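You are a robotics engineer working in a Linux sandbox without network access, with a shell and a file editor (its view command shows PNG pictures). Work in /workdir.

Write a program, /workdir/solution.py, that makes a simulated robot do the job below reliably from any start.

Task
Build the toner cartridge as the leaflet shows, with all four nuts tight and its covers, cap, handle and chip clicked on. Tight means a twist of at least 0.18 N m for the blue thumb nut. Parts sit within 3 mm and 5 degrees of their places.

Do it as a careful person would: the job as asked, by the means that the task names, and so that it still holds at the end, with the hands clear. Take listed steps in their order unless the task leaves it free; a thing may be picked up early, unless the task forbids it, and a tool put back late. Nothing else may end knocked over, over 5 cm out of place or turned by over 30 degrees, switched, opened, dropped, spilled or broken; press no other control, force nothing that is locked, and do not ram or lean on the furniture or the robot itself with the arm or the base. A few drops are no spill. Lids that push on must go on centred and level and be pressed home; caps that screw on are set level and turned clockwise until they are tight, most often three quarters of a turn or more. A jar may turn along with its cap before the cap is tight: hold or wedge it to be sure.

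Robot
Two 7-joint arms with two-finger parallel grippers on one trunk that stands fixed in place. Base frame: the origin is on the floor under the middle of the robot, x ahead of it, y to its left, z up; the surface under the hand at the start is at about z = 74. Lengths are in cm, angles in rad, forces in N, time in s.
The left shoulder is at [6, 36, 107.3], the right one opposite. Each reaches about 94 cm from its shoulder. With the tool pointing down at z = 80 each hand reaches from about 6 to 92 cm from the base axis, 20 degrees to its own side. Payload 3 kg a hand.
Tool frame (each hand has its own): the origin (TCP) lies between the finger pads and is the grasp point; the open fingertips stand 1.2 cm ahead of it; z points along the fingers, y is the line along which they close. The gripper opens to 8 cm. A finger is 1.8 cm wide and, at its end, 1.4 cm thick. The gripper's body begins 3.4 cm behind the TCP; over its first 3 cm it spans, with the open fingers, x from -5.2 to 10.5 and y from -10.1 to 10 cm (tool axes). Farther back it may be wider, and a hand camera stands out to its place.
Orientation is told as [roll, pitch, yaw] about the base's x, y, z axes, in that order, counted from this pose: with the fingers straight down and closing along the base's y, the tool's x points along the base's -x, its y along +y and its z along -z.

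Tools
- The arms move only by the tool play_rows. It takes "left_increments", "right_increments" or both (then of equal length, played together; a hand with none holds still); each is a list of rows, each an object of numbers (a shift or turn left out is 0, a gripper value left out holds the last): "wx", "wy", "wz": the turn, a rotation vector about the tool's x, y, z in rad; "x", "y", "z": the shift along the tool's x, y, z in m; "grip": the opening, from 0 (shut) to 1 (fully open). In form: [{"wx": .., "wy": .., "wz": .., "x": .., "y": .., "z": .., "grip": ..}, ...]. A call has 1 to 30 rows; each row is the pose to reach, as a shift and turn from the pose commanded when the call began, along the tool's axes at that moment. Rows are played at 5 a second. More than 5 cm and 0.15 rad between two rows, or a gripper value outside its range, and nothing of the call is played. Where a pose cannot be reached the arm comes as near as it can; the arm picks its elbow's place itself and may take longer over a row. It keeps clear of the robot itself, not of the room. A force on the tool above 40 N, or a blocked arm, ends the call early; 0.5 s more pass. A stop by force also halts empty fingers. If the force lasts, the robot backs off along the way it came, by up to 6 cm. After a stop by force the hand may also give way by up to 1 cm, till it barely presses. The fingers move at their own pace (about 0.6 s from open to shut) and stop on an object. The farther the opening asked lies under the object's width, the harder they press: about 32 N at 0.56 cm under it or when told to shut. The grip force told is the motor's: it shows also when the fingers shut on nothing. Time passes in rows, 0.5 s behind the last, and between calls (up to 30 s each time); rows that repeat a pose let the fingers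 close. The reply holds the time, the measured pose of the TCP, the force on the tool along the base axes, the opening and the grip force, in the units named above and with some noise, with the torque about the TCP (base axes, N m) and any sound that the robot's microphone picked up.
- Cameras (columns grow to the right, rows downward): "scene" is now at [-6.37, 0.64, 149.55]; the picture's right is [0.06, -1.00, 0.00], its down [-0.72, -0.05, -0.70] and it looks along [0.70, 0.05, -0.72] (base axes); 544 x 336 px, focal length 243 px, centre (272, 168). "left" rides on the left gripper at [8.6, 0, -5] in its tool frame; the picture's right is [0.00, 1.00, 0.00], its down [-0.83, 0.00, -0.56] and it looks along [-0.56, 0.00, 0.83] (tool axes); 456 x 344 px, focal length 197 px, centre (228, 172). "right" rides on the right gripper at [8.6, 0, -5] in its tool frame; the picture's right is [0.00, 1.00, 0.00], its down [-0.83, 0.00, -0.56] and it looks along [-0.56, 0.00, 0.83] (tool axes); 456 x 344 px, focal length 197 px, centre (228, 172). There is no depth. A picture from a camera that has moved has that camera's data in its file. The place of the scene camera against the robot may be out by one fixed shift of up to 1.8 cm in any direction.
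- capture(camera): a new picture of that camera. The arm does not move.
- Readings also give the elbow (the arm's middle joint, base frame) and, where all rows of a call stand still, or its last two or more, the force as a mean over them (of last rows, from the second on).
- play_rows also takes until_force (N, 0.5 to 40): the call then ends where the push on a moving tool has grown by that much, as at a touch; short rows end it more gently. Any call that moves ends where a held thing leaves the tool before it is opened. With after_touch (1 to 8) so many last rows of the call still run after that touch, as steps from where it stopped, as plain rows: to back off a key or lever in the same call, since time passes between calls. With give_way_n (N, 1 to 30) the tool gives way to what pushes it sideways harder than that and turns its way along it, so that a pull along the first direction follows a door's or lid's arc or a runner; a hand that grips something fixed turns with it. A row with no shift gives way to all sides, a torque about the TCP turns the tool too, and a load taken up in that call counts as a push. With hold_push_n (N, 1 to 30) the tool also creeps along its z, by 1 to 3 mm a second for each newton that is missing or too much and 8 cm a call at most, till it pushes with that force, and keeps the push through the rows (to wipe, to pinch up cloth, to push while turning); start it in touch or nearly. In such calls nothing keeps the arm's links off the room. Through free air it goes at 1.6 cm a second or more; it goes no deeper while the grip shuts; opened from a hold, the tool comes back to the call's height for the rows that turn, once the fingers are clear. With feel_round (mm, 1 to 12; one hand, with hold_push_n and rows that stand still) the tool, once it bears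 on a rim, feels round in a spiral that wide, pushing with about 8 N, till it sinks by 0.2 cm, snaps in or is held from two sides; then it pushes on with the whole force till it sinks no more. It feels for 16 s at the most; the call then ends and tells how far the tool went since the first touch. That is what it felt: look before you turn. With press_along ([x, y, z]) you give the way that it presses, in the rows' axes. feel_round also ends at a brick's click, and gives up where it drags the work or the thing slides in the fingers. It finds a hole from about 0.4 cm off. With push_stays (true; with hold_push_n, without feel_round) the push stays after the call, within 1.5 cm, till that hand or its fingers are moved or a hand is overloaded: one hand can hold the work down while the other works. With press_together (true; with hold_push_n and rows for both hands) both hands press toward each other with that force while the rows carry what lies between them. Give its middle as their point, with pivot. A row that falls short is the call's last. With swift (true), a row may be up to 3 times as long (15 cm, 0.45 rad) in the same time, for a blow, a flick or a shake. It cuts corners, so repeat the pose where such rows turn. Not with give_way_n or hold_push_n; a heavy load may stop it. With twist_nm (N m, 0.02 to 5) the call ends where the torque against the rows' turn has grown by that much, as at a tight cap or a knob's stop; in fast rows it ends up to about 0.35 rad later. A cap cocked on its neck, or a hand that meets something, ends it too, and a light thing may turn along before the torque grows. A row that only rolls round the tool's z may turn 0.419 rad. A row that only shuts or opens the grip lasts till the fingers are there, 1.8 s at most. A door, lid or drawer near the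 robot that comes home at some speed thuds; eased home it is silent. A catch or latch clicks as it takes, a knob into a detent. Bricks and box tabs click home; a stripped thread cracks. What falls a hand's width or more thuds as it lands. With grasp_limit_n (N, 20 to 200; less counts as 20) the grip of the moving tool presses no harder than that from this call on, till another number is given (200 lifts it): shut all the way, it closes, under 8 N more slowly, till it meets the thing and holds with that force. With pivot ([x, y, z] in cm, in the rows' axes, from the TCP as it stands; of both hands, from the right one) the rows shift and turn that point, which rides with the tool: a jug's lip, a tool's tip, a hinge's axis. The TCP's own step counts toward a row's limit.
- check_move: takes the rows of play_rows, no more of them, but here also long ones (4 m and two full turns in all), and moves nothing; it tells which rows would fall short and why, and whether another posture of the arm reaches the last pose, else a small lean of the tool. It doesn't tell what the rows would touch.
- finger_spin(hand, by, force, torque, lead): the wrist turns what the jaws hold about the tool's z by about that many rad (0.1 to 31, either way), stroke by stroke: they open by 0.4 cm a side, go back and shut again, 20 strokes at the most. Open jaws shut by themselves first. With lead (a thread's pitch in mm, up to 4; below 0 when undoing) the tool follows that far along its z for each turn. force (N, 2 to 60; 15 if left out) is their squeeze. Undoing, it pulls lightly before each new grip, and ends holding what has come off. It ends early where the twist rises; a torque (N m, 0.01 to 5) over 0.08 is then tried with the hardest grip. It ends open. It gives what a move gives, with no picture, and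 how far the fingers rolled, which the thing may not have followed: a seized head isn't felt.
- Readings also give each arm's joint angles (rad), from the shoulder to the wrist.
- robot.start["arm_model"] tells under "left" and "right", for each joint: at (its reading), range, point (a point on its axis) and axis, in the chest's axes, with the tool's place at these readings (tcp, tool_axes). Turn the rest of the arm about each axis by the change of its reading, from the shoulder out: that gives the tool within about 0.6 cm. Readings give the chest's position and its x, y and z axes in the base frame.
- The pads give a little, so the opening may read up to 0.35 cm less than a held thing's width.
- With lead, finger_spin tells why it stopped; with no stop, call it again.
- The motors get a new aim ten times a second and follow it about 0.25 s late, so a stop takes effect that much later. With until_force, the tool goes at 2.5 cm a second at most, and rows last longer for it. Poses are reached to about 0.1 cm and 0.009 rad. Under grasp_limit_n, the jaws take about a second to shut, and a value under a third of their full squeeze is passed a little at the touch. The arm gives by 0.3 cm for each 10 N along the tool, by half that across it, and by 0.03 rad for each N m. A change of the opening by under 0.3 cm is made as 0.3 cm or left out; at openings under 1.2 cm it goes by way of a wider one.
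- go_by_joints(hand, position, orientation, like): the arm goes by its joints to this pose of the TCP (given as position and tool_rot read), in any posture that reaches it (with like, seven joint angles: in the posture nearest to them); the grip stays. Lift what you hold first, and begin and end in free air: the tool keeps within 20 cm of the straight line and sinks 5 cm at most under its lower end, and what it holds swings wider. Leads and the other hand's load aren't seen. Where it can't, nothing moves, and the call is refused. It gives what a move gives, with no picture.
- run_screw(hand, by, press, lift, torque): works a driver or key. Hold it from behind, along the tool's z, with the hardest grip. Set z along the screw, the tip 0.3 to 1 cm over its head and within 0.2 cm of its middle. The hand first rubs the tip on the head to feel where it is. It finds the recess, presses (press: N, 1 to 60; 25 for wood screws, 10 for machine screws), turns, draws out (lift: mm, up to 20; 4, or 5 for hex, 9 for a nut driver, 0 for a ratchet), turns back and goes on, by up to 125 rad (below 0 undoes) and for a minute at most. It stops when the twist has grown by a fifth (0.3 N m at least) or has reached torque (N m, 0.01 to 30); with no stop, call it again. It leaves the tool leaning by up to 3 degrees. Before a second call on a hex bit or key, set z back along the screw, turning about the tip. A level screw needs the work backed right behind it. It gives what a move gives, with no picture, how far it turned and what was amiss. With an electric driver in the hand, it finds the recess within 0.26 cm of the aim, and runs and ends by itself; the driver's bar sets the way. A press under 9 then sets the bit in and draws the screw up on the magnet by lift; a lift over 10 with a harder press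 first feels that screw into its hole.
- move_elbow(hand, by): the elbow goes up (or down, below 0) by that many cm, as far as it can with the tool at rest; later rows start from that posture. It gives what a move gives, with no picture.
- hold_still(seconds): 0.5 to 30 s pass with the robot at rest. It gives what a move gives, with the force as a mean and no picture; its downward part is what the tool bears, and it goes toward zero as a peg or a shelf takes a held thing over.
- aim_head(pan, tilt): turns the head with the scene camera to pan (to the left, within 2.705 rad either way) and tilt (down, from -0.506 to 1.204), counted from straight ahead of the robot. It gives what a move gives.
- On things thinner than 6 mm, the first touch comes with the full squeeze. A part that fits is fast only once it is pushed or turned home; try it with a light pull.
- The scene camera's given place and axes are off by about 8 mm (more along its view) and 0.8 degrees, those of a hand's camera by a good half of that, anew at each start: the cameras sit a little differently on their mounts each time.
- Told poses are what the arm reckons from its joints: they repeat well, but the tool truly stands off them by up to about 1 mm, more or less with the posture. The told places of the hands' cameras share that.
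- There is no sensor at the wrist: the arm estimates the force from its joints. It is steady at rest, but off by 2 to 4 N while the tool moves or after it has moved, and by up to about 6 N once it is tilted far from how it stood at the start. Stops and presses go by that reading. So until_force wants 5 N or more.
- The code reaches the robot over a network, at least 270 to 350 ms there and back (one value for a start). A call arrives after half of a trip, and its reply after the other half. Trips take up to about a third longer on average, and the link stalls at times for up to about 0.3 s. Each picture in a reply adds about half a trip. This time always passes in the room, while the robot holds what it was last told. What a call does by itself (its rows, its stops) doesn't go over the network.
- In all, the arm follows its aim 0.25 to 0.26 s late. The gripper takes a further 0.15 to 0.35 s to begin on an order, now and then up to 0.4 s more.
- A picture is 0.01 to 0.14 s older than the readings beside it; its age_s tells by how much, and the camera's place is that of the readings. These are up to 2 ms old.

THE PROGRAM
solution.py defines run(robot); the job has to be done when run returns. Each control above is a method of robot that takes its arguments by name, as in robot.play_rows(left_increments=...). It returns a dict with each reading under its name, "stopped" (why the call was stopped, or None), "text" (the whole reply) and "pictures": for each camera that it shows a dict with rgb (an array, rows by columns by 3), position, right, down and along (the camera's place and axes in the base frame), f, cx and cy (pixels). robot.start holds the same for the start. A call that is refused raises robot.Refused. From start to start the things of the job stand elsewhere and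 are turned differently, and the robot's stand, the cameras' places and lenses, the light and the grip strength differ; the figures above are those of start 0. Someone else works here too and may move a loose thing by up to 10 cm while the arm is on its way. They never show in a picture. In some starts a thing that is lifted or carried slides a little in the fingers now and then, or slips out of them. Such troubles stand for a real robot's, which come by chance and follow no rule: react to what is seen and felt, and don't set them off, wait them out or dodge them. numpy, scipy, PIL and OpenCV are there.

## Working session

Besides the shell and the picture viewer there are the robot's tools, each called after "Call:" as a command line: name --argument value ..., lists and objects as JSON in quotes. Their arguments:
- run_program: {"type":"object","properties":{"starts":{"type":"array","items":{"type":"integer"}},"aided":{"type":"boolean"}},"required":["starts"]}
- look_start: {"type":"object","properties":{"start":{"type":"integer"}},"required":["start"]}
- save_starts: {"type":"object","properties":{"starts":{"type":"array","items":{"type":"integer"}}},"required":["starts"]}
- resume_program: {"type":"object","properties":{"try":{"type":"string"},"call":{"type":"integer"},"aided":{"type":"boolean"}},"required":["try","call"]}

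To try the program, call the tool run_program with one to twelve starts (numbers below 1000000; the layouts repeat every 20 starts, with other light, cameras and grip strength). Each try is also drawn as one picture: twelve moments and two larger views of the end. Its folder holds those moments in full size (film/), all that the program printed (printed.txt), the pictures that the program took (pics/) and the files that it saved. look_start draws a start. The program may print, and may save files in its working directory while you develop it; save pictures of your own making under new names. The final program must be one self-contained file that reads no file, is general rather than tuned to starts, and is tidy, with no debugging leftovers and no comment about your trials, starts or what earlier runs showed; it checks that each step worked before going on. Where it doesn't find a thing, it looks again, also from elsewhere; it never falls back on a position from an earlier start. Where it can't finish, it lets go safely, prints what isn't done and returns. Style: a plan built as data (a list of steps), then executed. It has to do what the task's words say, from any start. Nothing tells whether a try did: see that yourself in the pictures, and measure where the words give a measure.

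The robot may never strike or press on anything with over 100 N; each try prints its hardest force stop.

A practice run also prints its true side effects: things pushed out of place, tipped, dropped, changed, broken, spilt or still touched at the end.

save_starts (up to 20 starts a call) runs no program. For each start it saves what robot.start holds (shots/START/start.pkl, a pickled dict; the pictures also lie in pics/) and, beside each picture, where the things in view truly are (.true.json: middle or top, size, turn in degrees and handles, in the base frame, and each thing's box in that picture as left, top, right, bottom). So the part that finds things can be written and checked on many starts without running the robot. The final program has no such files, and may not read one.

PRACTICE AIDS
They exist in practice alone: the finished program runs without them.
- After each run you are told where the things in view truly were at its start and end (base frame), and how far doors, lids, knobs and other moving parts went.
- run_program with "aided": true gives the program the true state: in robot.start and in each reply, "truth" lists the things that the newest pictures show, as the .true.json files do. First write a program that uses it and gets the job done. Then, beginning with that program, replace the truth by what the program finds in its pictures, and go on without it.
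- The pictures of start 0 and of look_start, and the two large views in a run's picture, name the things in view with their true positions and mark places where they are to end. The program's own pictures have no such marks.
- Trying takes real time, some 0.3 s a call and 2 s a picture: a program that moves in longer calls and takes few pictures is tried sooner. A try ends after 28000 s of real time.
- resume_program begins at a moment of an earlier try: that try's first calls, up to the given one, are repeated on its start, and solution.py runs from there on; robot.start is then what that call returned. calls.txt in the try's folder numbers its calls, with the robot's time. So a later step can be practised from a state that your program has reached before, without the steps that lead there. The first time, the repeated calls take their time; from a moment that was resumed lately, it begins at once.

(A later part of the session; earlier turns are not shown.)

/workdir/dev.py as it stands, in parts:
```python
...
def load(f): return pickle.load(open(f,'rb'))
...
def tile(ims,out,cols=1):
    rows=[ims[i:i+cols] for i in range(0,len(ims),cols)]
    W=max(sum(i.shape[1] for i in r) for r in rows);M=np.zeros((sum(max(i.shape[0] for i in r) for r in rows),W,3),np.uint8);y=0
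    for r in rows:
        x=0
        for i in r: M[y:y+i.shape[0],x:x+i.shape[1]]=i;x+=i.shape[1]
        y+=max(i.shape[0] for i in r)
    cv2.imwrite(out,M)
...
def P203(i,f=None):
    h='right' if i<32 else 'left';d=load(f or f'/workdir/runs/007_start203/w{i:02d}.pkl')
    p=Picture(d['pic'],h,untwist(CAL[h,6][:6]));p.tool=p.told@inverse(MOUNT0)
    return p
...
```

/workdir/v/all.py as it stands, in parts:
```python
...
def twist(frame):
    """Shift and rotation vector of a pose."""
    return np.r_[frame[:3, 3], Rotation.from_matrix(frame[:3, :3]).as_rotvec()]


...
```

```bash
cd /workdir && cat src/30_fit.py src/50_arms.py
```

```text
# ---------------------------------------------------------------- fitting shapes to pictures

class Picture:
    """A picture, the pose of its camera (right, down, along), and what stood in front of it."""

    def __init__(self, data, name, mount=np.eye(4), hands=()):
        axes = np.stack([data["right"], data["down"], data["along"]], 1)
        self.name = name
        self.told = pose(data["position"], Rotation.from_matrix(axes).as_matrix())
        self.camera = self.told @ mount
        self.focal, self.middle = data["f"], np.array([data["cx"], data["cy"]])
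        self.rgb = np.asarray(data["rgb"], np.float32)
        self.size = np.array(self.rgb.shape[1::-1])
        self.hands = list(hands)
        self.slopes = {}

    @property
    def eye(self):
        return self.camera[:3, 3]

    def project(self, points):
        local = (points - self.eye) @ self.camera[:3, :3]
        return self.middle + self.focal * local[..., :2] / np.maximum(local[..., 2:], 1e-3)

    def rays(self, pixels):
        flat_part = (np.asarray(pixels, float) - self.middle) / self.focal
        return unit(np.concatenate([flat_part, np.ones_like(flat_part[..., :1])], -1) @ self.camera[:3, :3].T)

    def on_level(self, pixels, height):
        rays = self.rays(pixels)
        return self.eye + rays * (height - self.eye[2]) / np.minimum(rays[..., 2:], -1e-3)

    def inside(self, pixels, border=3):
        return ((pixels > border) & (pixels < self.size - border)).all(-1)

    def shows(self, points, others=()):
        """Which points are in the picture and not behind a hand or another body."""
        shown = self.inside(self.project(points))
        for shape, frame in self.hands + list(others):
            back = inverse(frame)
            shown[shown] = ~shape.hides(apply(back, self.eye), apply(back, points[shown]), 0.08)
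        return shown

    def sample(self, pixels, image=None):
        """Values of the picture, or of an image of its size, at these pixels."""
        image = self.rgb if image is None else image
        spots = pixels.reshape(-1, 2).astype(np.float32) - 0.5
        padded = np.resize(spots, (-(-max(len(spots), 1) // 512) * 512, 2)).reshape(-1, 512, 2)
        values = cv2.remap(image, padded, None, cv2.INTER_LINEAR, borderMode=cv2.BORDER_REPLICATE)
        return values.reshape((-1,) + image.shape[2:])[:len(spots)].reshape(pixels.shape[:-1] + image.shape[2:])

    def slope_field(self, blur):
        """Edge strength and direction (as a doubled angle) at each pixel, spread by blur pixels."""
        if blur not in self.slopes:
            smooth = cv2.GaussianBlur(np.sqrt(self.rgb + 10), (0, 0), 0.8)
            gx, gy = (cv2.Sobel(smooth, cv2.CV_32F, *order) / 8 for order in ((1, 0), (0, 1)))
            xx, yy, xy = (gx * gx).sum(2), (gy * gy).sum(2), (gx * gy).sum(2)
            doubled = np.stack([xx - yy, 2 * xy], -1) / (xx + yy + 0.25)[..., None]
            self.slopes[blur] = cv2.GaussianBlur(doubled, (0, 0), blur) * math.hypot(1, blur / 1.2)
        return self.slopes[blur]

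    def edges_of(self, shape, frame, others=()):
        """The edge points of a body that should show, their pixels and the normals there."""
        eye = apply(inverse(frame), self.eye)
        points, tangents = shape.edges(eye)
        keep = self.inside(self.project(apply(frame, points)))
        keep[keep] = ~shape.hides(eye, points[keep])
        keep[keep] = self.shows(apply(frame, points[keep]), others)
        points, tangents = apply(frame, points[keep]), tangents[keep] @ frame[:3, :3].T
        pixels = self.project(points)
        ways = self.project(points + 0.01 * tangents) - pixels
        seen_across = np.linalg.norm(np.cross(unit(points - self.eye), tangents), axis=1) > 0.25
        normals = unit(ways)[:, ::-1] * [1, -1]
        return points[seen_across], pixels[seen_across], normals[seen_across]

    def nearest_edges(self, pixels, normals, reach):
        """For each pixel, how far along its normal the likeliest edge lies, and its strength."""
        steps = np.arange(-reach - 1.0, reach + 1.01, 0.5)
        spots = pixels[:, None] + normals[:, None] * steps[:, None]
        sideways = (normals[:, ::-1] * [1, -1])[:, None]
        profile = sum(self.sample(spots + sideways * side) for side in (-0.8, 0, 0.8)) / 3
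        slope = np.linalg.norm(ndimage.gaussian_filter1d(profile, 1.0, axis=1, order=1), axis=2) * 2
        left, centre, right = slope[:, :-2], slope[:, 1:-1], slope[:, 2:]
        peak = (centre > left) & (centre >= right) & (centre > 0.2 * slope.max(1, keepdims=True))
        merit = peak * np.sqrt(centre) * np.exp(-(steps[1:-1] / reach) ** 2)
        rows, best = np.arange(len(pixels)), merit.argmax(1)
        a, b, c = left[rows, best], centre[rows, best], right[rows, best]
        offset = steps[1:-1][best] + 0.25 * (a - c) / np.minimum(a - 2 * b + c, -1e-6)
        found = merit[rows, best] > 0
        return np.where(found, offset, reach), b * found


@dataclass(eq=False)
class Body:
    """A shape at a pose. play: how far a fit may shift and turn it along its own axes."""
    shape: Shape
    frame: np.ndarray
    play: tuple = (1e-4,) * 6
    match: float = 0.0
    count: int = 0
    doubt: np.ndarray = field(default_factory=lambda: np.ones(6))


def fit(pictures, bodies, others=(), mounts=None, reaches=(5, 3, 2, 1.5, 1.5)):
    """Moves the bodies until their edges lie on those in the pictures.

    mounts names the cameras that may be corrected too, each with its play. Sets each body's match,
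    the share of its edge points that lie on an edge, and returns the cameras' corrections.
    """
    mounts = mounts or {}
    slots = {name: 6 * (len(bodies) + i) for i, name in enumerate(mounts)}
    weights = 1 / np.concatenate([body.play for body in bodies] + list(mounts.values())) ** 2
    state = np.zeros(len(weights))
    frames, cameras = [body.frame for body in bodies], [picture.camera for picture in pictures]
    for reach in reaches:
        rows, errors, strengths, owners = [], [], [], []
        for picture, (i, body) in itertools.product(pictures, enumerate(bodies)):
            rest = [(b.shape, b.frame) for b in bodies if b is not body] + list(others)
            points, pixels, normals = picture.edges_of(body.shape, body.frame, rest)
            error, strength = picture.nearest_edges(pixels, normals, reach)
            local = (points - picture.eye) @ picture.camera[:3, :3]
            pull = np.c_[normals, -(normals * local[:, :2]).sum(1) / local[:, 2]] * picture.focal / local[:, 2:]
            own = pull @ picture.camera[:3, :3].T @ body.frame[:3, :3]
            row = np.zeros((len(points), len(state)))
            row[:, 6 * i:6 * i + 6] = np.c_[own, np.cross(apply(inverse(body.frame), points), own)]
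            if picture.name in slots:
                row[:, slots[picture.name]:slots[picture.name] + 6] = -np.c_[pull, np.cross(local, pull)]
            rows.append(row)
            errors.append(error)
            strengths.append(strength)
            owners.append(np.full(len(points), i))
        rows, errors, strengths, owners = map(np.concatenate, (rows, errors, strengths, owners))
        trust = strengths ** 2 / (strengths ** 2 + 8.0 ** 2)
        step = np.zeros(len(state))
        for scale in (0.6, 0.4, 0.3, 0.3):
            weight = trust / (1 + ((errors - rows @ step) / (scale * reach)) ** 2) ** 2
            normal = rows.T @ (rows * weight[:, None]) + np.diag(weights)
            step = np.linalg.solve(normal, rows.T @ (weight * errors) - weights * state)
        state += step
        for i, body in enumerate(bodies):
            body.frame = frames[i] @ untwist(state[6 * i:6 * i + 6])
        for picture, camera in zip(pictures, cameras):
            if picture.name in slots:
                picture.camera = camera @ untwist(state[slots[picture.name]:][:6])
    on_edge = (strengths > 4) * np.exp(-((errors - rows @ step) / 0.9) ** 2)
    doubt = np.sqrt(np.diag(np.linalg.inv(normal)))
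    for i, body in enumerate(bodies):
        body.count = int((owners == i).sum())
        body.match = float(on_edge[owners == i].sum() / max(body.count, 12))
        body.doubt = doubt[6 * i:6 * i + 6]
    return {name: untwist(state[slot:slot + 6]) for name, slot in slots.items()}


# ---------------------------------------------------------------- arms

DOWNWARD = pose(turn=np.diag([-1.0, 1.0, -1.0]))
CAMERA = pose((8.6, 0, -5), Rotation.from_matrix([[0, -0.8269, -0.5624], [1, 0, 0], [0, -0.5624, 0.8269]]).as_matrix())


def tool_at(at, yaw=0.0, pitch=0.0, roll=0.0):
    """A tool that points down. Pitch lifts its camera; roll turns it about its own x."""
    return flat(*at, yaw) @ spin(Y * pitch) @ spin(X * roll) @ DOWNWARD


class Arm:
    """One arm: where it is, where it was told to be, and its moves."""

    def __init__(self, robot, name, news):
        self.robot, self.name, self.news = robot, name, news
        self.side = 1 if name == "left" else -1
        model = robot.start["arm_model"][name]
        self.shoulder = np.add(robot.start["chest position"], model["point"][0])
        self.aim = self.tool
        self.mount = np.eye(4)

    def reading(self, what):
        return self.news[f"{self.name}_{what}"]

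    @property
    def tool(self):
        turn = Rotation.from_euler("xyz", self.reading("tool_rot")).as_matrix()
        return pose(self.reading("position"), turn) @ DOWNWARD

    @property
    def opening(self):
        return self.reading("opening")

    def coordinates(self, frame):
        """Position, yaw within the wrist's range, and lean of a tool pose."""
        lean = turn_between(-Z, frame[:3, 2])
        yaw = heading(inverse(lean) @ frame @ DOWNWARD)
        offset = frame[:3, 3] - self.shoulder
        middle = math.atan2(offset[1], offset[0]) - 0.785 * self.side
        return np.r_[frame[:3, 3], middle + wrap(yaw - middle), twist(lean)[3:]]

    def spare(self, frame):
        """By how many cm the pose lies within the arm's reach."""
        wrist = frame[:3, 3] - 20.7 * frame[:3, 2] - self.shoulder
        along = wrist @ frame[:3, 2]
        stretch = math.hypot(along, np.linalg.norm(wrist - along * frame[:3, 2]) - 8.8)
        offset = frame[:3, 3] - self.shoulder
        turned = self.coordinates(frame)[3] - math.atan2(offset[1], offset[0]) + 0.785 * self.side
        return min(71.9 - stretch, 20 * (2.6 - abs(turned)))

    def path(self, start, goal, step=4.5):
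        """Tool poses, a row apart, from one pose to another."""
        a, b = self.coordinates(start), self.coordinates(goal)
        turn = abs(b[3] - a[3]) + np.linalg.norm(b[4:] - a[4:])
        count = max(1, math.ceil(max(np.linalg.norm(b[:3] - a[:3]) / step, turn / min(0.14, step / 12))))
        between = (a + (b - a) * (i + 1) / count for i in range(count))
        return [shift(*c[:3]) @ spin(c[4:]) @ spin(Z * c[3]) @ DOWNWARD for c in between]

    def call(self, control, **arguments):
        reply = getattr(self.robot, control)(**arguments)
        self.news.update(reply)
        return reply

    def play(self, frames, opening=None, **options):
        """Plays the poses as rows; returns why they were stopped, or None."""
        while frames:
            steps = [twist(inverse(self.aim) @ frame) / [100, 100, 100, 1, 1, 1] for frame in frames[:30]]
            steps = [step for step in itertools.takewhile(lambda s: np.linalg.norm(s[3:]) < 2.8, steps)]
            rows = [dict(zip(("x", "y", "z", "wx", "wy", "wz"), map(float, step))) for step in steps]
            if opening is not None:
                rows[0]["grip"] = float(np.clip(opening / 8, 0, 1))
            stopped = self.call("play_rows", **{f"{self.name}_increments": rows}, **options)["stopped"]
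            if stopped or "hold_push_n" in options or "give_way_n" in options:
                self.aim = self.tool
                return stopped
            self.aim, frames = frames[len(rows) - 1], frames[len(rows):]
        return None

    def trim(self, share=0.6):
        """In free air: takes a share of what the tool stands off its aim as lasting."""
        error = twist(inverse(self.aim) @ self.tool)
        self.aim = self.aim @ untwist(error * (share if np.linalg.norm(error[:3]) < 0.2 else 1))

    def move(self, *goals, step=4.5, opening=None, **options):
        frames = []
        for goal in goals:
            frames += self.path(frames[-1] if frames else self.aim, goal, step)
        return self.play(frames, opening, **options)

    def grip(self, opening, **options):
        self.play([self.aim], opening, **options)

    def settle(self, goal):
        """Moves to the goal, and takes out what the tool is found to stand off it."""
        self.move(goal, goal, step=1.5)
        error = twist(inverse(goal) @ self.tool)
        self.trim()
        if np.linalg.norm(error[:3]) > 0.1 or np.linalg.norm(error[3:]) > 0.008:
            self.play([goal, goal])
```

```bash
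cd /workdir && cat dev.py xlib.py x1.py x2.py x3.py x4.py build.py m.py; cat lib0.py
```

```text
import glob,pickle,sys,os,time
def source(upto=99):
    return ''.join(open(f).read() for f in sorted(glob.glob('/workdir/src/[0-9]*.py')) if int(os.path.basename(f)[:2])<=upto)
exec(compile(source(),'/workdir/v/all.py','exec'));open('/workdir/v/all.py','w').write(source())
np.set_printoptions(precision=3,suppress=True,linewidth=170)
def load(f): return pickle.load(open(f,'rb'))
def overlay(pic,bodies,others=(),s=2,gam=0.7,crop=None,flip=True,pad=15):
    im=cv2.resize((255*(pic.rgb/255)**gam).astype(np.uint8)[:,:,::-1],None,fx=s,fy=s,interpolation=cv2.INTER_CUBIC);allp=[]
    for b in bodies:
        rest=[(c.shape,c.frame) for c in bodies if c is not b]+list(others)
        pts,px,n=pic.edges_of(b.shape,b.frame,rest);allp.append(px)
        e,st=pic.nearest_edges(px,n,1.5)
        for p,ee,ss in zip(px,e,st):
            cv2.circle(im,(int((p[0]*s-.5)*16),int((p[1]*s-.5)*16)),12 if s<3 else 18,(0,255,0) if abs(ee)<.7 and ss>4 else (0,0,255),-1,cv2.LINE_AA,4)
    if crop=='auto':
        a=np.concatenate(allp)
        crop=(*np.maximum(a.min(0)-pad,0),*(a.max(0)+pad)) if len(a) else (0,0,50,50)
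    if crop is not None: c=[int(x*s) for x in crop];im=im[c[1]:c[3],c[0]:c[2]]
    return np.ascontiguousarray(im[::-1,::-1] if flip and pic.name!='scene' else im)
def tile(ims,out,cols=1):
    rows=[ims[i:i+cols] for i in range(0,len(ims),cols)]
    W=max(sum(i.shape[1] for i in r) for r in rows);M=np.zeros((sum(max(i.shape[0] for i in r) for r in rows),W,3),np.uint8);y=0
    for r in rows:
        x=0
        for i in r: M[y:y+i.shape[0],x:x+i.shape[1]]=i;x+=i.shape[1]
        y+=max(i.shape[0] for i in r)
    cv2.imwrite(out,M)
def toolpose(r,h): return pose(r[h+'_position'],Rotation.from_euler('xyz',r[h+'_tool_rot']).as_matrix()@np.diag([-1.,1,-1]))
MOUNT0=pose((8.6,0,-5),np.array([[0,1,0],[-.8269,0,-.5624],[-.5624,0,.8269]]).T)
CAL=load('/workdir/cal203.pkl')
def P203(i,f=None):
    h='right' if i<32 else 'left';d=load(f or f'/workdir/runs/007_start203/w{i:02d}.pkl')
    p=Picture(d['pic'],h,untwist(CAL[h,6][:6]));p.tool=p.told@inverse(MOUNT0)
    return p
def fit_dims(build,P,items,free=None,reaches=(3,2,1.5,1.5),prior=0.3):
    """items: list of (pictures, Body, others[, build args]); alternates joint GN on dims + body poses"""
    keys=free or list(P);P=dict(P);P0=dict(P)
    for reach in reaches:
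        A=[];E=[];S=[]
        for k,it in enumerate(items):
            pics,body,others=it[:3];arg=it[3:] 
            sh=build(P,*arg);body.shape=sh
            alt=[build({**P,q:P[q]+1e-5},*arg) for q in keys]
            for pic in pics:
                eye=apply(inverse(body.frame),pic.eye);base=sh.edges(eye)[0]
                pts,px,n=pic.edges_of(sh,body.frame,others)
                if not len(pts): continue
                from scipy.spatial import cKDTree
                idx=cKDTree(apply(body.frame,base)).query(pts)[1]
                e,st=pic.nearest_edges(px,n,reach)
                J=np.zeros((len(pts),len(keys)+6*len(items)))
                for j,a in enumerate(alt):
                    q=a.edges(eye)[0]
                    if len(q)==len(base): J[:,j]=((pic.project(apply(body.frame,q[idx]))-px)*n).sum(1)/1e-5
                for j in range(6):
                    J[:,len(keys)+6*k+j]=((pic.project(apply(body.frame@untwist(np.eye(6)[j]*1e-5),base[idx]))-px)*n).sum(1)/1e-5
                A.append(J);E.append(e);S.append(st)
        A,E,S=map(np.concatenate,(A,E,S));tr=S**2/(S**2+64)
        w=np.r_[np.full(len(keys),1/prior**2),np.concatenate([1/np.array(it[1].play)**2 for it in items])]
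        x=np.zeros(len(w));cur=np.zeros(len(w));cur[:len(keys)]=[P[q]-P0[q] for q in keys]
        for sc in (.6,.4,.3,.3):
            wt=tr/(1+((E-A@x)/(sc*reach))**2)**2;N=A.T@(A*wt[:,None])+np.diag(w);x=np.linalg.solve(N,A.T@(wt*E)-w*cur)
        for j,q in enumerate(keys): P[q]+=x[j]
        for k,it in enumerate(items): it[1].frame=it[1].frame@untwist(x[len(keys)+6*k:][:6])
    sd=np.sqrt(np.diag(np.linalg.inv(N)))
    print(' '.join(f'{q}={P[q]:.3f}'+(f'(±{sd[j]:.2f})' if sd[j]>.03 else '') for j,q in enumerate(keys)),'| med',round(float(np.median(np.abs(E))),3))
    for it in items: it[1].shape=build(P,*it[3:])
    return P
def rect(p,F,o,ex,ey,xr,yr,s=60,gam=0.6,gr=0.5,gain=1):
    a=xr[0]+(np.arange(int((xr[1]-xr[0])*s))+.5)/s;b=yr[1]-(np.arange(int((yr[1]-yr[0])*s))+.5)/s
    Q=apply(F,np.array(o,float)+a[None,:,None]*np.array(ex,float)+b[:,None,None]*np.array(ey,float))
    uv=(p.project(Q)-0.5).astype(np.float32)
    im=cv2.remap(p.rgb,uv[...,0],uv[...,1],cv2.INTER_CUBIC)
    im=np.clip(255*gain*(np.maximum(im,0)/255.)**gam,0,255).astype(np.uint8)[:,:,::-1].copy()
    if gr:
      for x in np.arange(np.ceil(xr[0]/gr)*gr,xr[1],gr):
        u=int(round((x-xr[0])*s))
        if x==int(x):cv2.putText(im,f'{x:g}',(u+2,12),0,0.4,(0,0,255),1)
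        for y in np.arange(np.ceil(yr[0]/gr)*gr,yr[1],gr):
            v=int(round((yr[1]-y)*s));cv2.drawMarker(im,(u,v),(0,0,255),cv2.MARKER_CROSS,5 if x==int(x) and y==int(y) else 2,1)
      for y in np.arange(np.ceil(yr[0]),yr[1],1):
        v=int(round((yr[1]-y)*s));cv2.putText(im,f'{y:g}',(2,v-2),0,0.4,(0,0,255),1)
    return im
def aim(p,c,half=2,s=340,gam=.7):
    """virtual camera looking at c"""
    c=np.array(c,float);z=unit(c-p.eye);x=unit(np.cross(z,Z)) if abs(z[2])<.98 else -p.camera[:3,0];x=unit(x-z*(x@z));y=np.cross(x,z)
    return rect(p,np.eye(4),c,x,y,(-half,half),(-half,half),s/2/half,gam,0)
def PX(f,h):
    d=load(f);p=Picture(d['pic'],h,untwist(CAL[h,6][:6]));p.tool=p.told@inverse(MOUNT0);p.news=d['news'];p.hands=[(hand_shape(p.news[h+'_opening']),p.tool)];return p
import pickle
np.set_printoptions(precision=3,suppress=True,linewidth=170)
_call=Arm.call
def _c(self,control,**a):
    r=_call(self,control,**a)
    if r.get('heard'): print('   HEARD',r['heard'],r['clock'])
    return r
Arm.call=_c
class Xp:
    def __init__(s,robot):
        robot.start.setdefault('arm_model',{h:{'point':[[6,y,0]]} for h,y in(('left',36),('right',-36))});s.robot=robot;s.news=dict(robot.start);s.keys=set(s.news);s.L=Arm(robot,'left',s.news);s.R=Arm(robot,'right',s.news)
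        s.L.mount=untwist(np.array([-0.0693,0.4072,0.7253,-0.0025,-0.0009,-0.0083]));s.R.mount=untwist(np.array([-0.4307,0.1891,0.1243,0.0023,-0.0021,-0.0096]))
        s.H=Body(housing_shape(),flat(71.027,4.808,74,-0.008),(1,1,1e-4,1e-4,1e-4,.1));s.n=0
    def snap(s,a,name):
        d=s.robot.capture(camera=a.name)['pictures'][a.name]
        p=Picture(d,a.name,a.mount);p.tool=p.told@inverse(CAMERA);p.hands=[(hand_shape(a.opening),p.tool)]
        pickle.dump({'pic':d,'news':{k:v for k,v in s.news.items() if k not in('pictures','truth','arm_model')}},open(name+'.pkl','wb'))
        cv2.imwrite(name+'.png',d['rgb'][::-1,::-1,::-1]);return p
    def say(s,a,tag):
        t=s.news['text'];i=t.lower().find('sound');new=set(s.news)-s.keys;s.keys|=new
        new={k for k in new if 'stopped' not in k}
        if new: print('NEWKEYS',{k:s.news[k] for k in new})
        print(tag,f"t={s.news['clock']}",a.tool[:3,3],'err',twist(inverse(a.aim)@a.tool),'F',a.reading('ft_force'),'M',a.reading('moment'),'op',a.opening,a.reading('finger_force'),(s.news['stopped'] or '')[:70],t[i:i+100].split('\n')[0] if i>=0 else '')
    def pick(s,a,F,G,w,name):
        a.move(shift(z=7)@a.aim if a.aim[2,3]<84 else a.aim,shift(z=8)@F@G,opening=w);a.settle(shift(z=2.5)@F@G)
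        a.move(F@G,F@G,step=1.2);a.grip(0);s.say(a,name+' grip');held=inverse(a.tool)@F
        a.move(shift(z=1.5)@a.aim,step=1);a.move(shift(z=8)@a.aim);return held
    def align(s,a,held,shape,seat,name,play=(.2,.1,.1,.03,.03,.02),others=()):
        a.settle(s.H.frame@seat@inverse(held))
        p=s.snap(a,name);b=Body(shape,p.tool@held,play);h0=s.H.frame
        fit([p],[b,s.H],[(o,h0@f) for o,f in others]);print('  slip',twist(inverse(p.tool@held)@b.frame),round(b.match,2),b.doubt,'H',twist(inverse(h0)@s.H.frame)[[0,1,5]],round(s.H.match,2),'off',twist(inverse(s.H.frame@seat)@b.frame))
        return inverse(p.tool)@b.frame
    def off(s,a,held,seat): return twist(inverse(s.H.frame@seat)@a.tool@held)
BARS=[(bar_shape(),shift(.31,k*13.3,END_WALL)) for k in(-1,1)]
ROLL=[(roller_shape(r,k=='auger'),flat(SLOTS[k][0],0,SLOTS[k][1]+.3,-HALF)) for k,r in dict(auger=1.05,supply=.8,developer=1,drum=1.2,charge=.65).items()]
def view(target,dist,yaw,pitch,roll=0):
    T=tool_at((0,0,0),yaw,pitch,roll);C=T@CAMERA
    return shift(*(np.array(target,float)-C[:3,2]*dist-C[:3,3]))@T
def run(robot):
    x=Xp(robot);L,R=x.L,x.R
    R.move(tool_at((52,-12,96),0));L.move(view((52,-12,100),26,-1.57,-0.75));x.snap(L,'h0')
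    R.move(tool_at((52,-12,96),1.57));x.snap(L,'h1')
    R.move(tool_at((52,-12,96),-1.57));x.snap(L,'h2')
    R.move(tool_at((52,-12,96),-1.57),opening=2);L.move(view((52,-12,96),17,-1.57,-0.9));x.say(L,'l');x.snap(L,'h3')
    R.move(tool_at((52,-12,96),0));x.snap(L,'h4')
    L.move(tool_at((55,40,95),0));R.move(tool_at((42,-45,100),0),opening=8)
    rad=dict(auger=1.05,supply=.8,developer=1,drum=1.2,charge=.65);ys=dict(auger=50.15,supply=44.94,developer=39.74,drum=34.38,charge=29.15)
    for k in('auger','supply','developer','charge','drum'):
        r=rad[k];F=flat(64.9,ys[k],76.6)
        G=tool_at((-5.3,0,0.75),0)
        L.move(shift(z=7)@F@G,opening=2*r+2.5);L.settle(shift(z=3)@F@G);x.snap(L,k+'0')
        L.move(F@G,F@G,step=1.5);x.say(L,k+' down');L.grip(0);x.say(L,'grip');held=inverse(L.tool)@F
        L.move(shift(z=2)@L.aim,step=1);L.move(shift(z=8)@L.aim);x.say(L,'up')
        S=x.H.frame@flat(SLOTS[k][0],0,4.5,-HALF)
        L.move(shift(z=6)@S@inverse(held));L.settle(shift(z=1)@S@inverse(held));x.say(L,'hover')
        p=x.snap(L,k+'1');b=Body(roller_shape(r,k=='auger'),p.tool@held,(.3,.1,.1,1e-4,.03,.02));h0=x.H.frame
        fit([p],[b,x.H]);print('slip',twist(inverse(p.tool@held)@b.frame),b.match,b.doubt,'H',twist(inverse(h0)@x.H.frame),x.H.match)
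        if k!='auger': held=inverse(p.tool)@b.frame
        S=x.H.frame@flat(SLOTS[k][0],0,4.5,-HALF)
        L.settle(S@inverse(held));x.say(L,'hover2')
        z={'auger':3.5,'supply':3.6}.get(k,3.95)
        L.move(shift(z=z-4.5)@S@inverse(held),step=.2,until_force=6);x.say(L,'lower');x.snap(L,k+'2')
        L.grip(2*r+.6);x.say(L,'open');L.move(shift(z=3)@L.aim,step=1.5);x.snap(L,k+'3');L.move(shift(z=5)@L.aim)
    L.move(view((71,5,77),22,0,.45),opening=8);x.snap(L,'end')
def run(robot):
    x=Xp(robot);L,R=x.L,x.R;print(robot.start.keys())
    x.H.frame=flat(71.3,4.84,74,-0.015);p=x.snap(L,'e');fit([p],[x.H],[(o,x.H.frame@f) for o,f in ROLL]);print(twist(x.H.frame),x.H.match)
    L.move(tool_at((45,45,100),0))
    held=x.pick(R,flat(58.986,-36.165,75.5,-.003),tool_at((3.2,0,1.37),0),3.5,'bar')
    seat=shift(.31,-13.3,END_WALL)
    R.move(x.H.frame@shift(z=7)@seat@inverse(held))
    for k,(dx,dy) in enumerate([(0,0),(0.08,0),(0,.15),(0,-.22),(.3,0),(0,0)]):
        held=x.align(R,held,bar_shape(),shift(z=2.4)@seat,f'bar{k}',others=ROLL)
        S=x.H.frame@shift(dx,dy)@seat
        R.move(shift(z=2.3)@S@inverse(held));print('  at',x.off(R,held,seat))
        R.move(shift(z=-.1)@S@inverse(held),step=.2,until_force=6);x.say(R,f'lower {dx} {dy}');print('  got',x.off(R,held,seat))
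        if k<5: R.move(shift(z=3)@S@inverse(held),step=.5,until_force=8);x.say(R,'lift')
    x.snap(R,'barend');R.grip(2.4);x.say(R,'open');R.move(shift(z=7)@R.aim)
    held=x.pick(R,flat(74.98,-36.217,75.5,-.004),tool_at((-4.6,0,1.37),0),3.5,'bar2')
    S=x.H.frame@shift(0,0,WALL)
    R.move(shift(z=7)@S@inverse(held));R.settle(shift(z=1)@S@inverse(held));R.move(shift(z=-.1)@S@inverse(held),step=.2,until_force=6);x.say(R,'rest');R.grip(2.6);R.move(shift(z=7)@R.aim,tool_at((50,-35,92),0))
    held=x.pick(L,S,tool_at((3.2,0,1.37),0),3.5,'bar2')
    seat=shift(.31,13.3,END_WALL)
    L.move(x.H.frame@shift(z=7)@seat@inverse(held))
    held=x.align(L,held,bar_shape(),shift(z=2.4)@seat,f'barL',others=ROLL);S=x.H.frame@seat
    L.move(shift(z=2.3)@S@inverse(held));L.move(shift(z=-.1)@S@inverse(held),step=.2,until_force=6);x.say(L,f'lower');print('  got',x.off(L,held,seat))
    L.grip(2.4);L.move(shift(z=7)@L.aim,view((71,5,77),22,0,.45),opening=3);x.snap(L,'end');L.move(tool_at((45,45,100),0))
def run(robot):
    x=Xp(robot);L,R=x.L,x.R
    x.H.frame=flat(71.21,4.79,74,-0.013);O=ROLL+BARS
    seat=flat(HOPPER_X,0,WALL-.57,-HALF);held=inverse(R.tool)@x.H.frame@shift(z=.3)@seat
    for k in range(8):
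        R.move(shift(z=-.25)@R.aim,shift(z=-.25)@R.aim,shift(z=-.25)@R.aim,step=.1);x.say(R,'press');print('  got',x.off(R,held,seat))
        if x.news['stopped']: print(x.news['stopped']);break
    x.snap(R,'lid1')
    R.move(shift(z=.1)@R.tool);x.say(R,'up');R.grip(7.4);x.say(R,'open');R.move(shift(z=7)@R.aim);p=x.snap(R,'lid2')
    b=Body(lid_shape(),x.H.frame@seat,(.3,.3,.3,.05,.05,.05));fit([p],[x.H,b],[(o,x.H.frame@f) for o,f in O]);print(twist(inverse(x.H.frame@seat)@b.frame),b.match)
    R.move(R.aim)
def stroke(a,by,back=True,**o):
    n=math.ceil(abs(by)/.41);rows=[dict(wz=by*(i+1)/n,z=by*(i+1)/n/6.283/1000) for i in range(n)]
    if back:
        z=rows[-1]['z'];rows+=[dict(wz=by,z=z),dict(wz=by,z=z,grip=3.3/8)]+[dict(wz=by*(n-i-1)/n,z=z) for i in range(n)]+[dict(z=z),dict(z=z,grip=0)]
    r=a.call('play_rows',**{a.name+'_increments':rows},**o)
    a.aim=a.tool if r['stopped'] else a.aim@shift(z=rows[-1]['z']*100)@spin(Z*rows[-1].get('wz',0))
    return r['stopped']
def run(robot):
    x=Xp(robot);L,R=x.L,x.R
    x.H.frame=flat(71.15,4.87,74,-0.014)
    R.grip(3.3);R.move(shift(z=.25)@R.aim@spin(Z*-.53));R.grip(0)
    for k in range(6):
        y0=R.coordinates(R.tool)[3];st=stroke(R,4.9,twist_nm=.45);x.say(R,f'stroke{k} {R.coordinates(R.tool)[3]-y0:.2f}')
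        if st: break
    p=x.snap(R,'nut1');R.grip(3.3);R.move(tool_at(R.aim[:3,3],2.5));R.grip(0)
    O=ROLL+BARS+[(lid_shape(),flat(HOPPER_X,0,3.18,-HALF)),(metering_shape(),flat(STUD_X,0,3.6,-HALF))]
    y0=R.coordinates(R.tool)[3]
    for k in range(22):
        R.play([R.aim@spin(Z*(.05 if k<8 else .12))]*3);print(k,round(R.coordinates(R.tool)[3]-y0,3),round(R.coordinates(R.aim)[3]-y0,3),R.reading('moment'),R.reading('ft_force'),R.tool[:3,3])
        if k%4==0: p=x.snap(R,f'n{k}');fit([p],[x.H],[(o,x.H.frame@f) for o,f in O],reaches=(12,8,5,3,2));print('   H',twist(x.H.frame),x.H.match)
    R.grip(4)
import sys,glob,os
src=''.join(open(f).read() for f in sorted(glob.glob('/workdir/src/[0-9]*.py')))
for t in sys.argv[1:]: src+='\n\n'+open(t).read()
open('/workdir/solution.py','w').write(src);compile(src,'solution.py','exec');print(len(src.splitlines()),'lines')
import sys
from PIL import Image
def montage(files,out,cols=3,scale=1,crop=None):
    ims=[Image.open(f).convert('RGB') for f in files]
    if crop: ims=[i.crop(crop) for i in ims]
    ims=[i.resize((int(i.width*scale),int(i.height*scale)),Image.BICUBIC) for i in ims]
    w=max(i.width for i in ims);h=max(i.height for i in ims)
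    rows=(len(ims)+cols-1)//cols
    M=Image.new('RGB',(w*cols,h*rows))
    for k,i in enumerate(ims): M.paste(i,((k%cols)*w,(k//cols)*h))
    M.save(out)
if __name__=='__main__':
    out=sys.argv[1];cols=int(sys.argv[2]);scale=float(sys.argv[3])
    montage(sys.argv[4:],out,cols,scale)
import numpy as np, json, pickle, cv2, time
from scipy.spatial.transform import Rotation as Rot
R0=np.diag([-1.,1.,-1.])
def rpy2R(r): return Rot.from_euler('xyz',r).as_matrix()@R0
def R2rpy(R): return Rot.from_matrix(R@R0).as_euler('xyz')
CAM=np.array([8.6,0,-5.])
class B:
    def __init__(s,robot):
        s.r=robot; s.last=robot.start; s.n=0
    def pose(s,h):
        return np.array(s.last[h+'_position'],float), rpy2R(s.last[h+'_tool_rot'])
    def rows(s,h,p,R,grip=None,v=4.0,w=0.13):
        p0,Ra=s.pose(h)
        d=Ra.T@(np.array(p,float)-p0); rv=Rot.from_matrix(Ra.T@R).as_rotvec()
        n=int(max(1,np.ceil(np.linalg.norm(d)/v),np.ceil(np.linalg.norm(rv)/w)))
        out=[]
        for i in range(1,n+1):
            t=i/n
            row=dict(x=d[0]*t/100,y=d[1]*t/100,z=d[2]*t/100,wx=rv[0]*t,wy=rv[1]*t,wz=rv[2]*t)
            if grip is not None: row['grip']=grip
            out.append(row)
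        return out
    def move(s,h,p,R,grip=None,v=4.0,w=0.13,**kw):
        while True:
            rows=s.rows(h,p,R,grip,v,w)
            s.last=s.r.play_rows(**{h+'_increments':rows[:30]},**kw)
            if s.last['stopped']: print('STOP',s.last['stopped'])
            if len(rows)<=30 or s.last['stopped']: break
        p1,R1=s.pose(h)
        print(h,'at',p1,np.round(R2rpy(R1),3),'err',np.round(p1-p,2),'F',s.last[h+'_ft_force'],'q',s.last[h+'_joint angles'],'pics',list(s.last.get('pictures',{})))
        return s.last
    def snap(s,cam,name):
        r=s.r.capture(camera=cam)
        pic=r['pictures'][cam]
        pickle.dump({'pic':pic,'truth':r.get('truth'),'r':{k:v for k,v in r.items() if k not in('pictures','truth')}},open(f'{name}.pkl','wb'))
        cv2.imwrite(f'{name}.png',pic['rgb'][::-1,::-1,::-1] if cam!='scene' else pic['rgb'][:,:,::-1])
        return pic
    def look(s,h,campos,rpy,name,**kw):
        R=rpy2R(rpy)
        s.move(h,np.array(campos)-R@CAM,R,**kw)
        return s.snap(h,name)
ALONG=np.array([-0.5624,0,0.8269])
def toolR(yaw,pitch=0.,roll=0.):
    return Rot.from_euler('xyz',[roll,pitch,yaw]).as_matrix()@R0
class Kin:
    def __init__(s,start,h):
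        m=start['arm_model'][h]
        s.at=np.array(m['at']);s.rng=np.array(m['range']);s.pt=np.array(m['point']);s.ax=np.array(m['axis']);s.ax/=np.linalg.norm(s.ax,axis=1)[:,None]
        s.tcp=np.array(m['tcp']);s.T=np.array(m['tool_axes']).T;s.c=np.array(start['chest position'])
    def fk(s,q):
        R=np.eye(3);t=s.c.copy();P=[];A=[]
        for i in range(7):
            p=R@s.pt[i]+t;a=R@s.ax[i];P.append(p);A.append(a)
            Q=Rot.from_rotvec(a*(q[i]-s.at[i])).as_matrix()
            R=Q@R;t=Q@(t-p)+p
        return R@s.tcp+t,R@s.T,np.array(P),np.array(A)
    def ik(s,p,R,q):
        q=np.array(q,float)
        for it in range(60):
            p0,Ra,P,A=s.fk(q)
            e=np.r_[p-p0,30*Rot.from_matrix(R@Ra.T).as_rotvec()]
            if np.linalg.norm(e)<0.02: break
            J=np.r_[np.cross(A,p0-P).T,30*A.T]
            d=J.T@np.linalg.solve(J@J.T+4*np.eye(6),e)
            q=np.clip(q+d*min(1,0.3/np.abs(d).max()),s.rng[:,0]+.03,s.rng[:,1]-.03)
            q[3]=max(q[3],0.6)
        return q,np.linalg.norm(e)
def viewpose(target,dist,yaw,pitch,roll=0):
    R=toolR(yaw,pitch,roll); c=np.array(target,float)-R@ALONG*dist
    return c-R@CAM,R
def lowest(p,R):
    pts=[[x,y,z] for x in(-5.2,10.5) for y in(-10,10) for z in(-3.4,-8)]+[[0,4.5,1.2],[0,-4.5,1.2]]
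    return (np.array(pts)@R.T+p)[:,2].min()
```

View /workdir/start0/pics/000_scene.png

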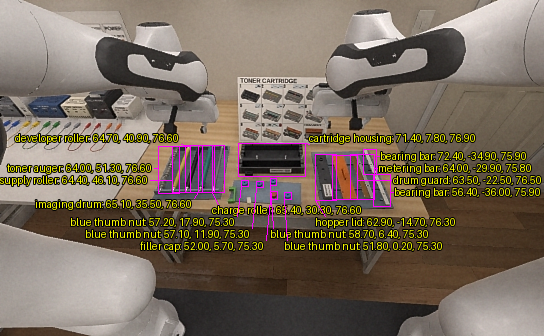

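```bash
cd /workdir && ls runs shots | head -80; ls runs/005_start0 runs/005_start0/pics; cat shots/0/pics/000_scene.true.json | head -c 3500
```

```text
runs:
002_start1
003_start0
004_start0
005_start0
005_start1
005_start2
005_start3
005_start4
005_start5
005_start6
005_start7
005_start8
005_start9
007_start203
008_start203
009_start203
010_start203
011_start203
012_start203
013_start203
014_start203

shots:
0
1
10
103
11
12
123
13
14
143
15
16
163
17
18
183
19
2
203
223
23
243
263
283
3
303
323
4
43
5
6
63
7
8
83
9
runs/005_start0:
calls.txt
film
film.png
pics
printed.txt
s0.pkl
s0.png
s1.pkl
s1.png
solution.py

runs/005_start0/pics:
000_left.json
000_left.png
000_right.json
000_right.png
000_scene.json
000_scene.png
003_right.json
003_right.png
007_left.json
007_left.png
{"time_s": 0.0, "things": [{"name": "cartridge housing", "centre": [71.4, 7.8, 76.9], "size": [28.0, 17.3, 5.9], "yaw": -87.0, "tilt": 0, "foot_top_z": [74.0, 79.9], "handles": [[64.7, 7.5, 77.0]], "box": [238, 143, 305, 176]}, {"name": "toner auger", "centre": [64.0, 51.3, 76.6], "size": [27.8, 2.1, 2.1], "yaw": 4.0, "tilt": 0, "foot_top_z": [75.5, 77.6], "box": [158, 146, 179, 193]}, {"name": "supply roller", "centre": [64.4, 46.1, 76.6], "size": [27.8, 1.6, 1.6], "yaw": 4.0, "tilt": 0, "foot_top_z": [75.8, 77.4], "box": [172, 146, 190, 192]}, {"name": "developer roller", "centre": [64.7, 40.9, 76.6], "size": [27.8, 2.0, 2.0], "yaw": 4.0, "tilt": 0, "foot_top_z": [75.6, 77.6], "box": [185, 145, 202, 192]}, {"name": "imaging drum", "centre": [65.1, 35.5, 76.6], "size": [27.8, 2.4, 2.4], "yaw": 4.0, "tilt": 0, "foot_top_z": [75.4, 77.8], "box": [198, 145, 214, 192]}, {"name": "charge roller", "centre": [65.4, 30.3, 76.6], "size": [27.8, 1.3, 1.3], "yaw": 4.0, "tilt": 0, "foot_top_z": [76.0, 77.2],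 "box": [212, 145, 224, 192]}, {"name": "metering bar", "centre": [64.0, -29.9, 75.8], "size": [24.6, 3.4, 0.6], "yaw": 4.0, "tilt": 0, "foot_top_z": [75.5, 76.1], "box": [350, 154, 374, 199]}, {"name": "bearing bar", "centre": [56.4, -36.0, 75.9], "size": [1.4, 15.1, 0.8], "yaw": -86.0, "tilt": 0, "foot_top_z": [75.5, 76.3], "box": [373, 174, 390, 206]}, {"name": "bearing bar", "centre": [72.4, -34.9, 75.9], "size": [1.4, 15.1, 0.8], "yaw": -86.0, "tilt": 0, "foot_top_z": [75.5, 76.3], "box": [363, 149, 376, 174]}, {"name": "hopper lid", "centre": [62.9, -14.7, 76.3], "size": [24.9, 4.9, 1.6], "yaw": 4.0, "tilt": 0, "foot_top_z": [75.5, 77.1], "box": [315, 154, 336, 200]}, {"name": "drum guard", "centre": [63.5, -22.5, 76.5], "size": [24.4, 5.3, 2.0], "yaw": 4.0, "tilt": 0, "foot_top_z": [75.5, 77.5], "box": [332, 155, 357, 199]}, {"name": "blue thumb nut", "centre": [57.2, 17.9, 75.3], "size": [2.6, 2.6, 1.5], "yaw": -91.0, "tilt": 0, "foot_top_z": [74.6, 76.1], "box": [241, 180, 248, 186]}, {"name": "blue thumb nut", "centre": [58.7, 6.4, 75.3], "size": [2.6, 2.6, 1.5], "yaw": 8.0, "tilt": 0, "foot_top_z": [74.6, 76.1], "box": [270, 178, 276, 185]}, {"name": "blue thumb nut", "centre": [57.1, 11.9, 75.3], "size": [2.6, 2.6, 1.5], "yaw": -91.0, "tilt": 0, "foot_top_z": [74.6, 76.1], "box": [256, 181, 263, 187]}, {"name": "blue thumb nut", "centre": [51.8, 0.2, 75.3], "size": [2.6, 2.6, 1.5], "yaw": 23.0, "tilt": 0, "foot_top_z": [74.6, 76.1], "box": [284, 192, 291, 199]}, {"name": "filler cap", "centre": [52.0, 5.7, 75.3], "size": [2.6, 2.6, 1.5], "yaw": -149.0, "tilt": 0, "foot_top_z": [74.6, 76.1], "box": [270, 191, 277, 199]}]}
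```

```bash
cd /workdir
python3 -c "
from dev import *
for f in ('small','tray','housing'):
    d=load(f'v/{f}.pkl');print(f,type(d))
    if isinstance(d,dict):
        for k,v in d.items(): print(' ',k,twist(v) if hasattr(v,'shape') and v.shape==(4,4) else v)
    else: print(d)
" 2>&1 | cut -c1-200 | head -50; tail -5 runs/013_start203/calls.txt | cut -c1-200; tail -12 runs/014_start203/printed.txt | cut -c1-220
```

```text
small <class 'list'>
[array([[-0.146,  0.022,  0.989, 49.022],
       [ 0.989, -0.001,  0.146, 13.441],
       [ 0.004,  1.   , -0.022, 75.202],
       [ 0.   ,  0.   ,  0.   ,  1.   ]]), array([[ 0.888,  0.001,  0.461, 50.487],
       [ 0.461,  0.002, -0.888,  5.374],
       [-0.002,  1.   ,  0.002, 75.387],
       [ 0.   ,  0.   ,  0.   ,  1.   ]]), array([[ 1.   , -0.   ,  0.   , 52.609],
       [-0.   ,  1.   ,  0.   , -3.757],
       [-0.   , -0.   ,  1.   , 74.6  ],
       [ 0.   ,  0.   ,  0.   ,  1.   ]]), array([[ 1.   ,  0.   ,  0.   , 57.423],
       [-0.   ,  1.   ,  0.   , 17.736],
       [-0.   , -0.   ,  1.   , 74.6  ],
       [ 0.   ,  0.   ,  0.   ,  1.   ]]), array([[ 1.   ,  0.   ,  0.   , 57.419],
       [-0.   ,  1.   ,  0.   ,  5.741],
       [-0.   , -0.   ,  1.   , 74.6  ],
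       [ 0.   ,  0.   ,  0.   ,  1.   ]]), array([[ 1.   , -0.   ,  0.   , 57.42 ],
       [ 0.   ,  1.   ,  0.   , 11.734],
       [-0.   , -0.   ,  1.   , 74.6  ],
       [ 0.   ,  0.   ,  0.   ,  1.   ]]), array([[ 1.   , -0.   ,  0.   , 53.023],
       [ 0.   ,  1.   ,  0.   , 12.236],
       [-0.   , -0.   ,  1.   , 74.6  ],
       [ 0.   ,  0.   ,  0.   ,  1.   ]])]
tray <class 'list'>
[array([[  1.   ,   0.003,   0.   ,  67.043],
       [ -0.003,   1.   ,  -0.   , -15.334],
       [ -0.   ,   0.   ,   1.   ,  75.5  ],
       [  0.   ,   0.   ,   0.   ,   1.   ]]), array([[  1.   ,   0.003,   0.   ,  67.02 ],
       [ -0.003,   1.   ,  -0.   , -23.224],
       [ -0.   ,   0.   ,   1.   ,  75.5  ],
       [  0.   ,   0.   ,   0.   ,   1.   ]]), array([[  1.   ,   0.003,   0.   ,  66.993],
       [ -0.003,   1.   ,   0.   , -31.597],
       [ -0.   ,  -0.   ,   1.   ,  75.5  ],
       [  0.   ,   0.   ,   0.   ,   1.   ]]), array([[  1.   ,   0.003,   0.   ,  58.986],
       [ -0.003,   1.   ,   0.   , -36.165],
       [ -0.   ,  -0.   ,   1.   ,  75.5  ],
       [  0.   ,   0.   ,   0.   ,   1.   ]]), array([[  1.   ,   0.004,  -0.   ,  74.98 ],
       [ -0.004,   1.   ,   0.   , -36.217],
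       [  0.   ,  -0.   ,   1.   ,  75.5  ],
       [  0.   ,   0.   ,   0.   ,   1.   ]])]
housing <class 'tuple'>
({'H': np.float64(3.7818928921389823), 'yi': np.float64(12.597007735981816), 'yo': np.float64(14.002130343041307), 'L': np.float64(7.842955684873361), 'z0': np.float64(0.08462827201956251), 'f0': np.f
       [-0.008,  1.   ,  0.   ,  4.808],
       [ 0.   , -0.   ,  1.   , 74.   ],
       [ 0.   ,  0.   ,  0.   ,  1.   ]]))
239 396.1 s play_rows
240 403.7 s play_rows
241 405.0 s play_rows
242 405.3 s capture
243 406.9 s play_rows
   H [71.406  5.153 74.     0.    -0.    -0.066] 0.2458348534336491
13 -1.108 -1.126 [-0.02, 0.14, 0.3] [-0.5, 1.5, 0.9] [68.89 -1.23 80.11]
14 -1.234 -1.246 [-0.03, -0.05, 0.4] [-1.7, -0.9, 2.4] [68.84 -1.3  80.1 ]
15 -1.352 -1.366 [0.09, 0.02, 0.25] [-3.4, -2.5, 4.1] [68.82 -1.32 80.09]
16 -1.476 -1.486 [0.09, 0.01, -0.01] [0.9, -0.2, 0.4] [68.8  -1.29 80.09]
   H [71.447  5.07  74.    -0.    -0.    -0.061] 0.20208461373015424
17 -1.588 -1.606 [-0.04, -0.06, 0.42] [-1.1, 2.6, 0.7] [68.85 -1.22 80.09]
18 -1.712 -1.726 [0.19, 0.13, 0.27] [-2.7, 0.8, 2.0] [68.81 -1.24 80.09]
19 -1.83 -1.846 [0.04, 0.12, 0.28] [-1.5, 2.8, 0.5] [68.78 -1.22 80.1 ]
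20 -1.956 -1.966 [0.2, 0.04, 0.03] [-2.5, 2.1, 0.8] [68.76 -1.17 80.1 ]
   H [71.476  4.982 74.     0.     0.    -0.069] 0.21802005204304944
21 -2.073 -2.086 [0.18, -0.09, 0.45] [-2.3, 3.8, 1.6] [68.73 -1.12 80.09]
```

```bash
cd /workdir && python3 -c "
from dev import *
ims=[]
for i in (49,50,51,52):
    p=P203(i);ims.append(cv2.resize((255*(p.rgb/255)**.8).astype(np.uint8)[::-1,::-1,::-1],None,fx=1.5,fy=1.5))
tile(ims,'v/a.png',2)
"
```

```text
(no output)
```

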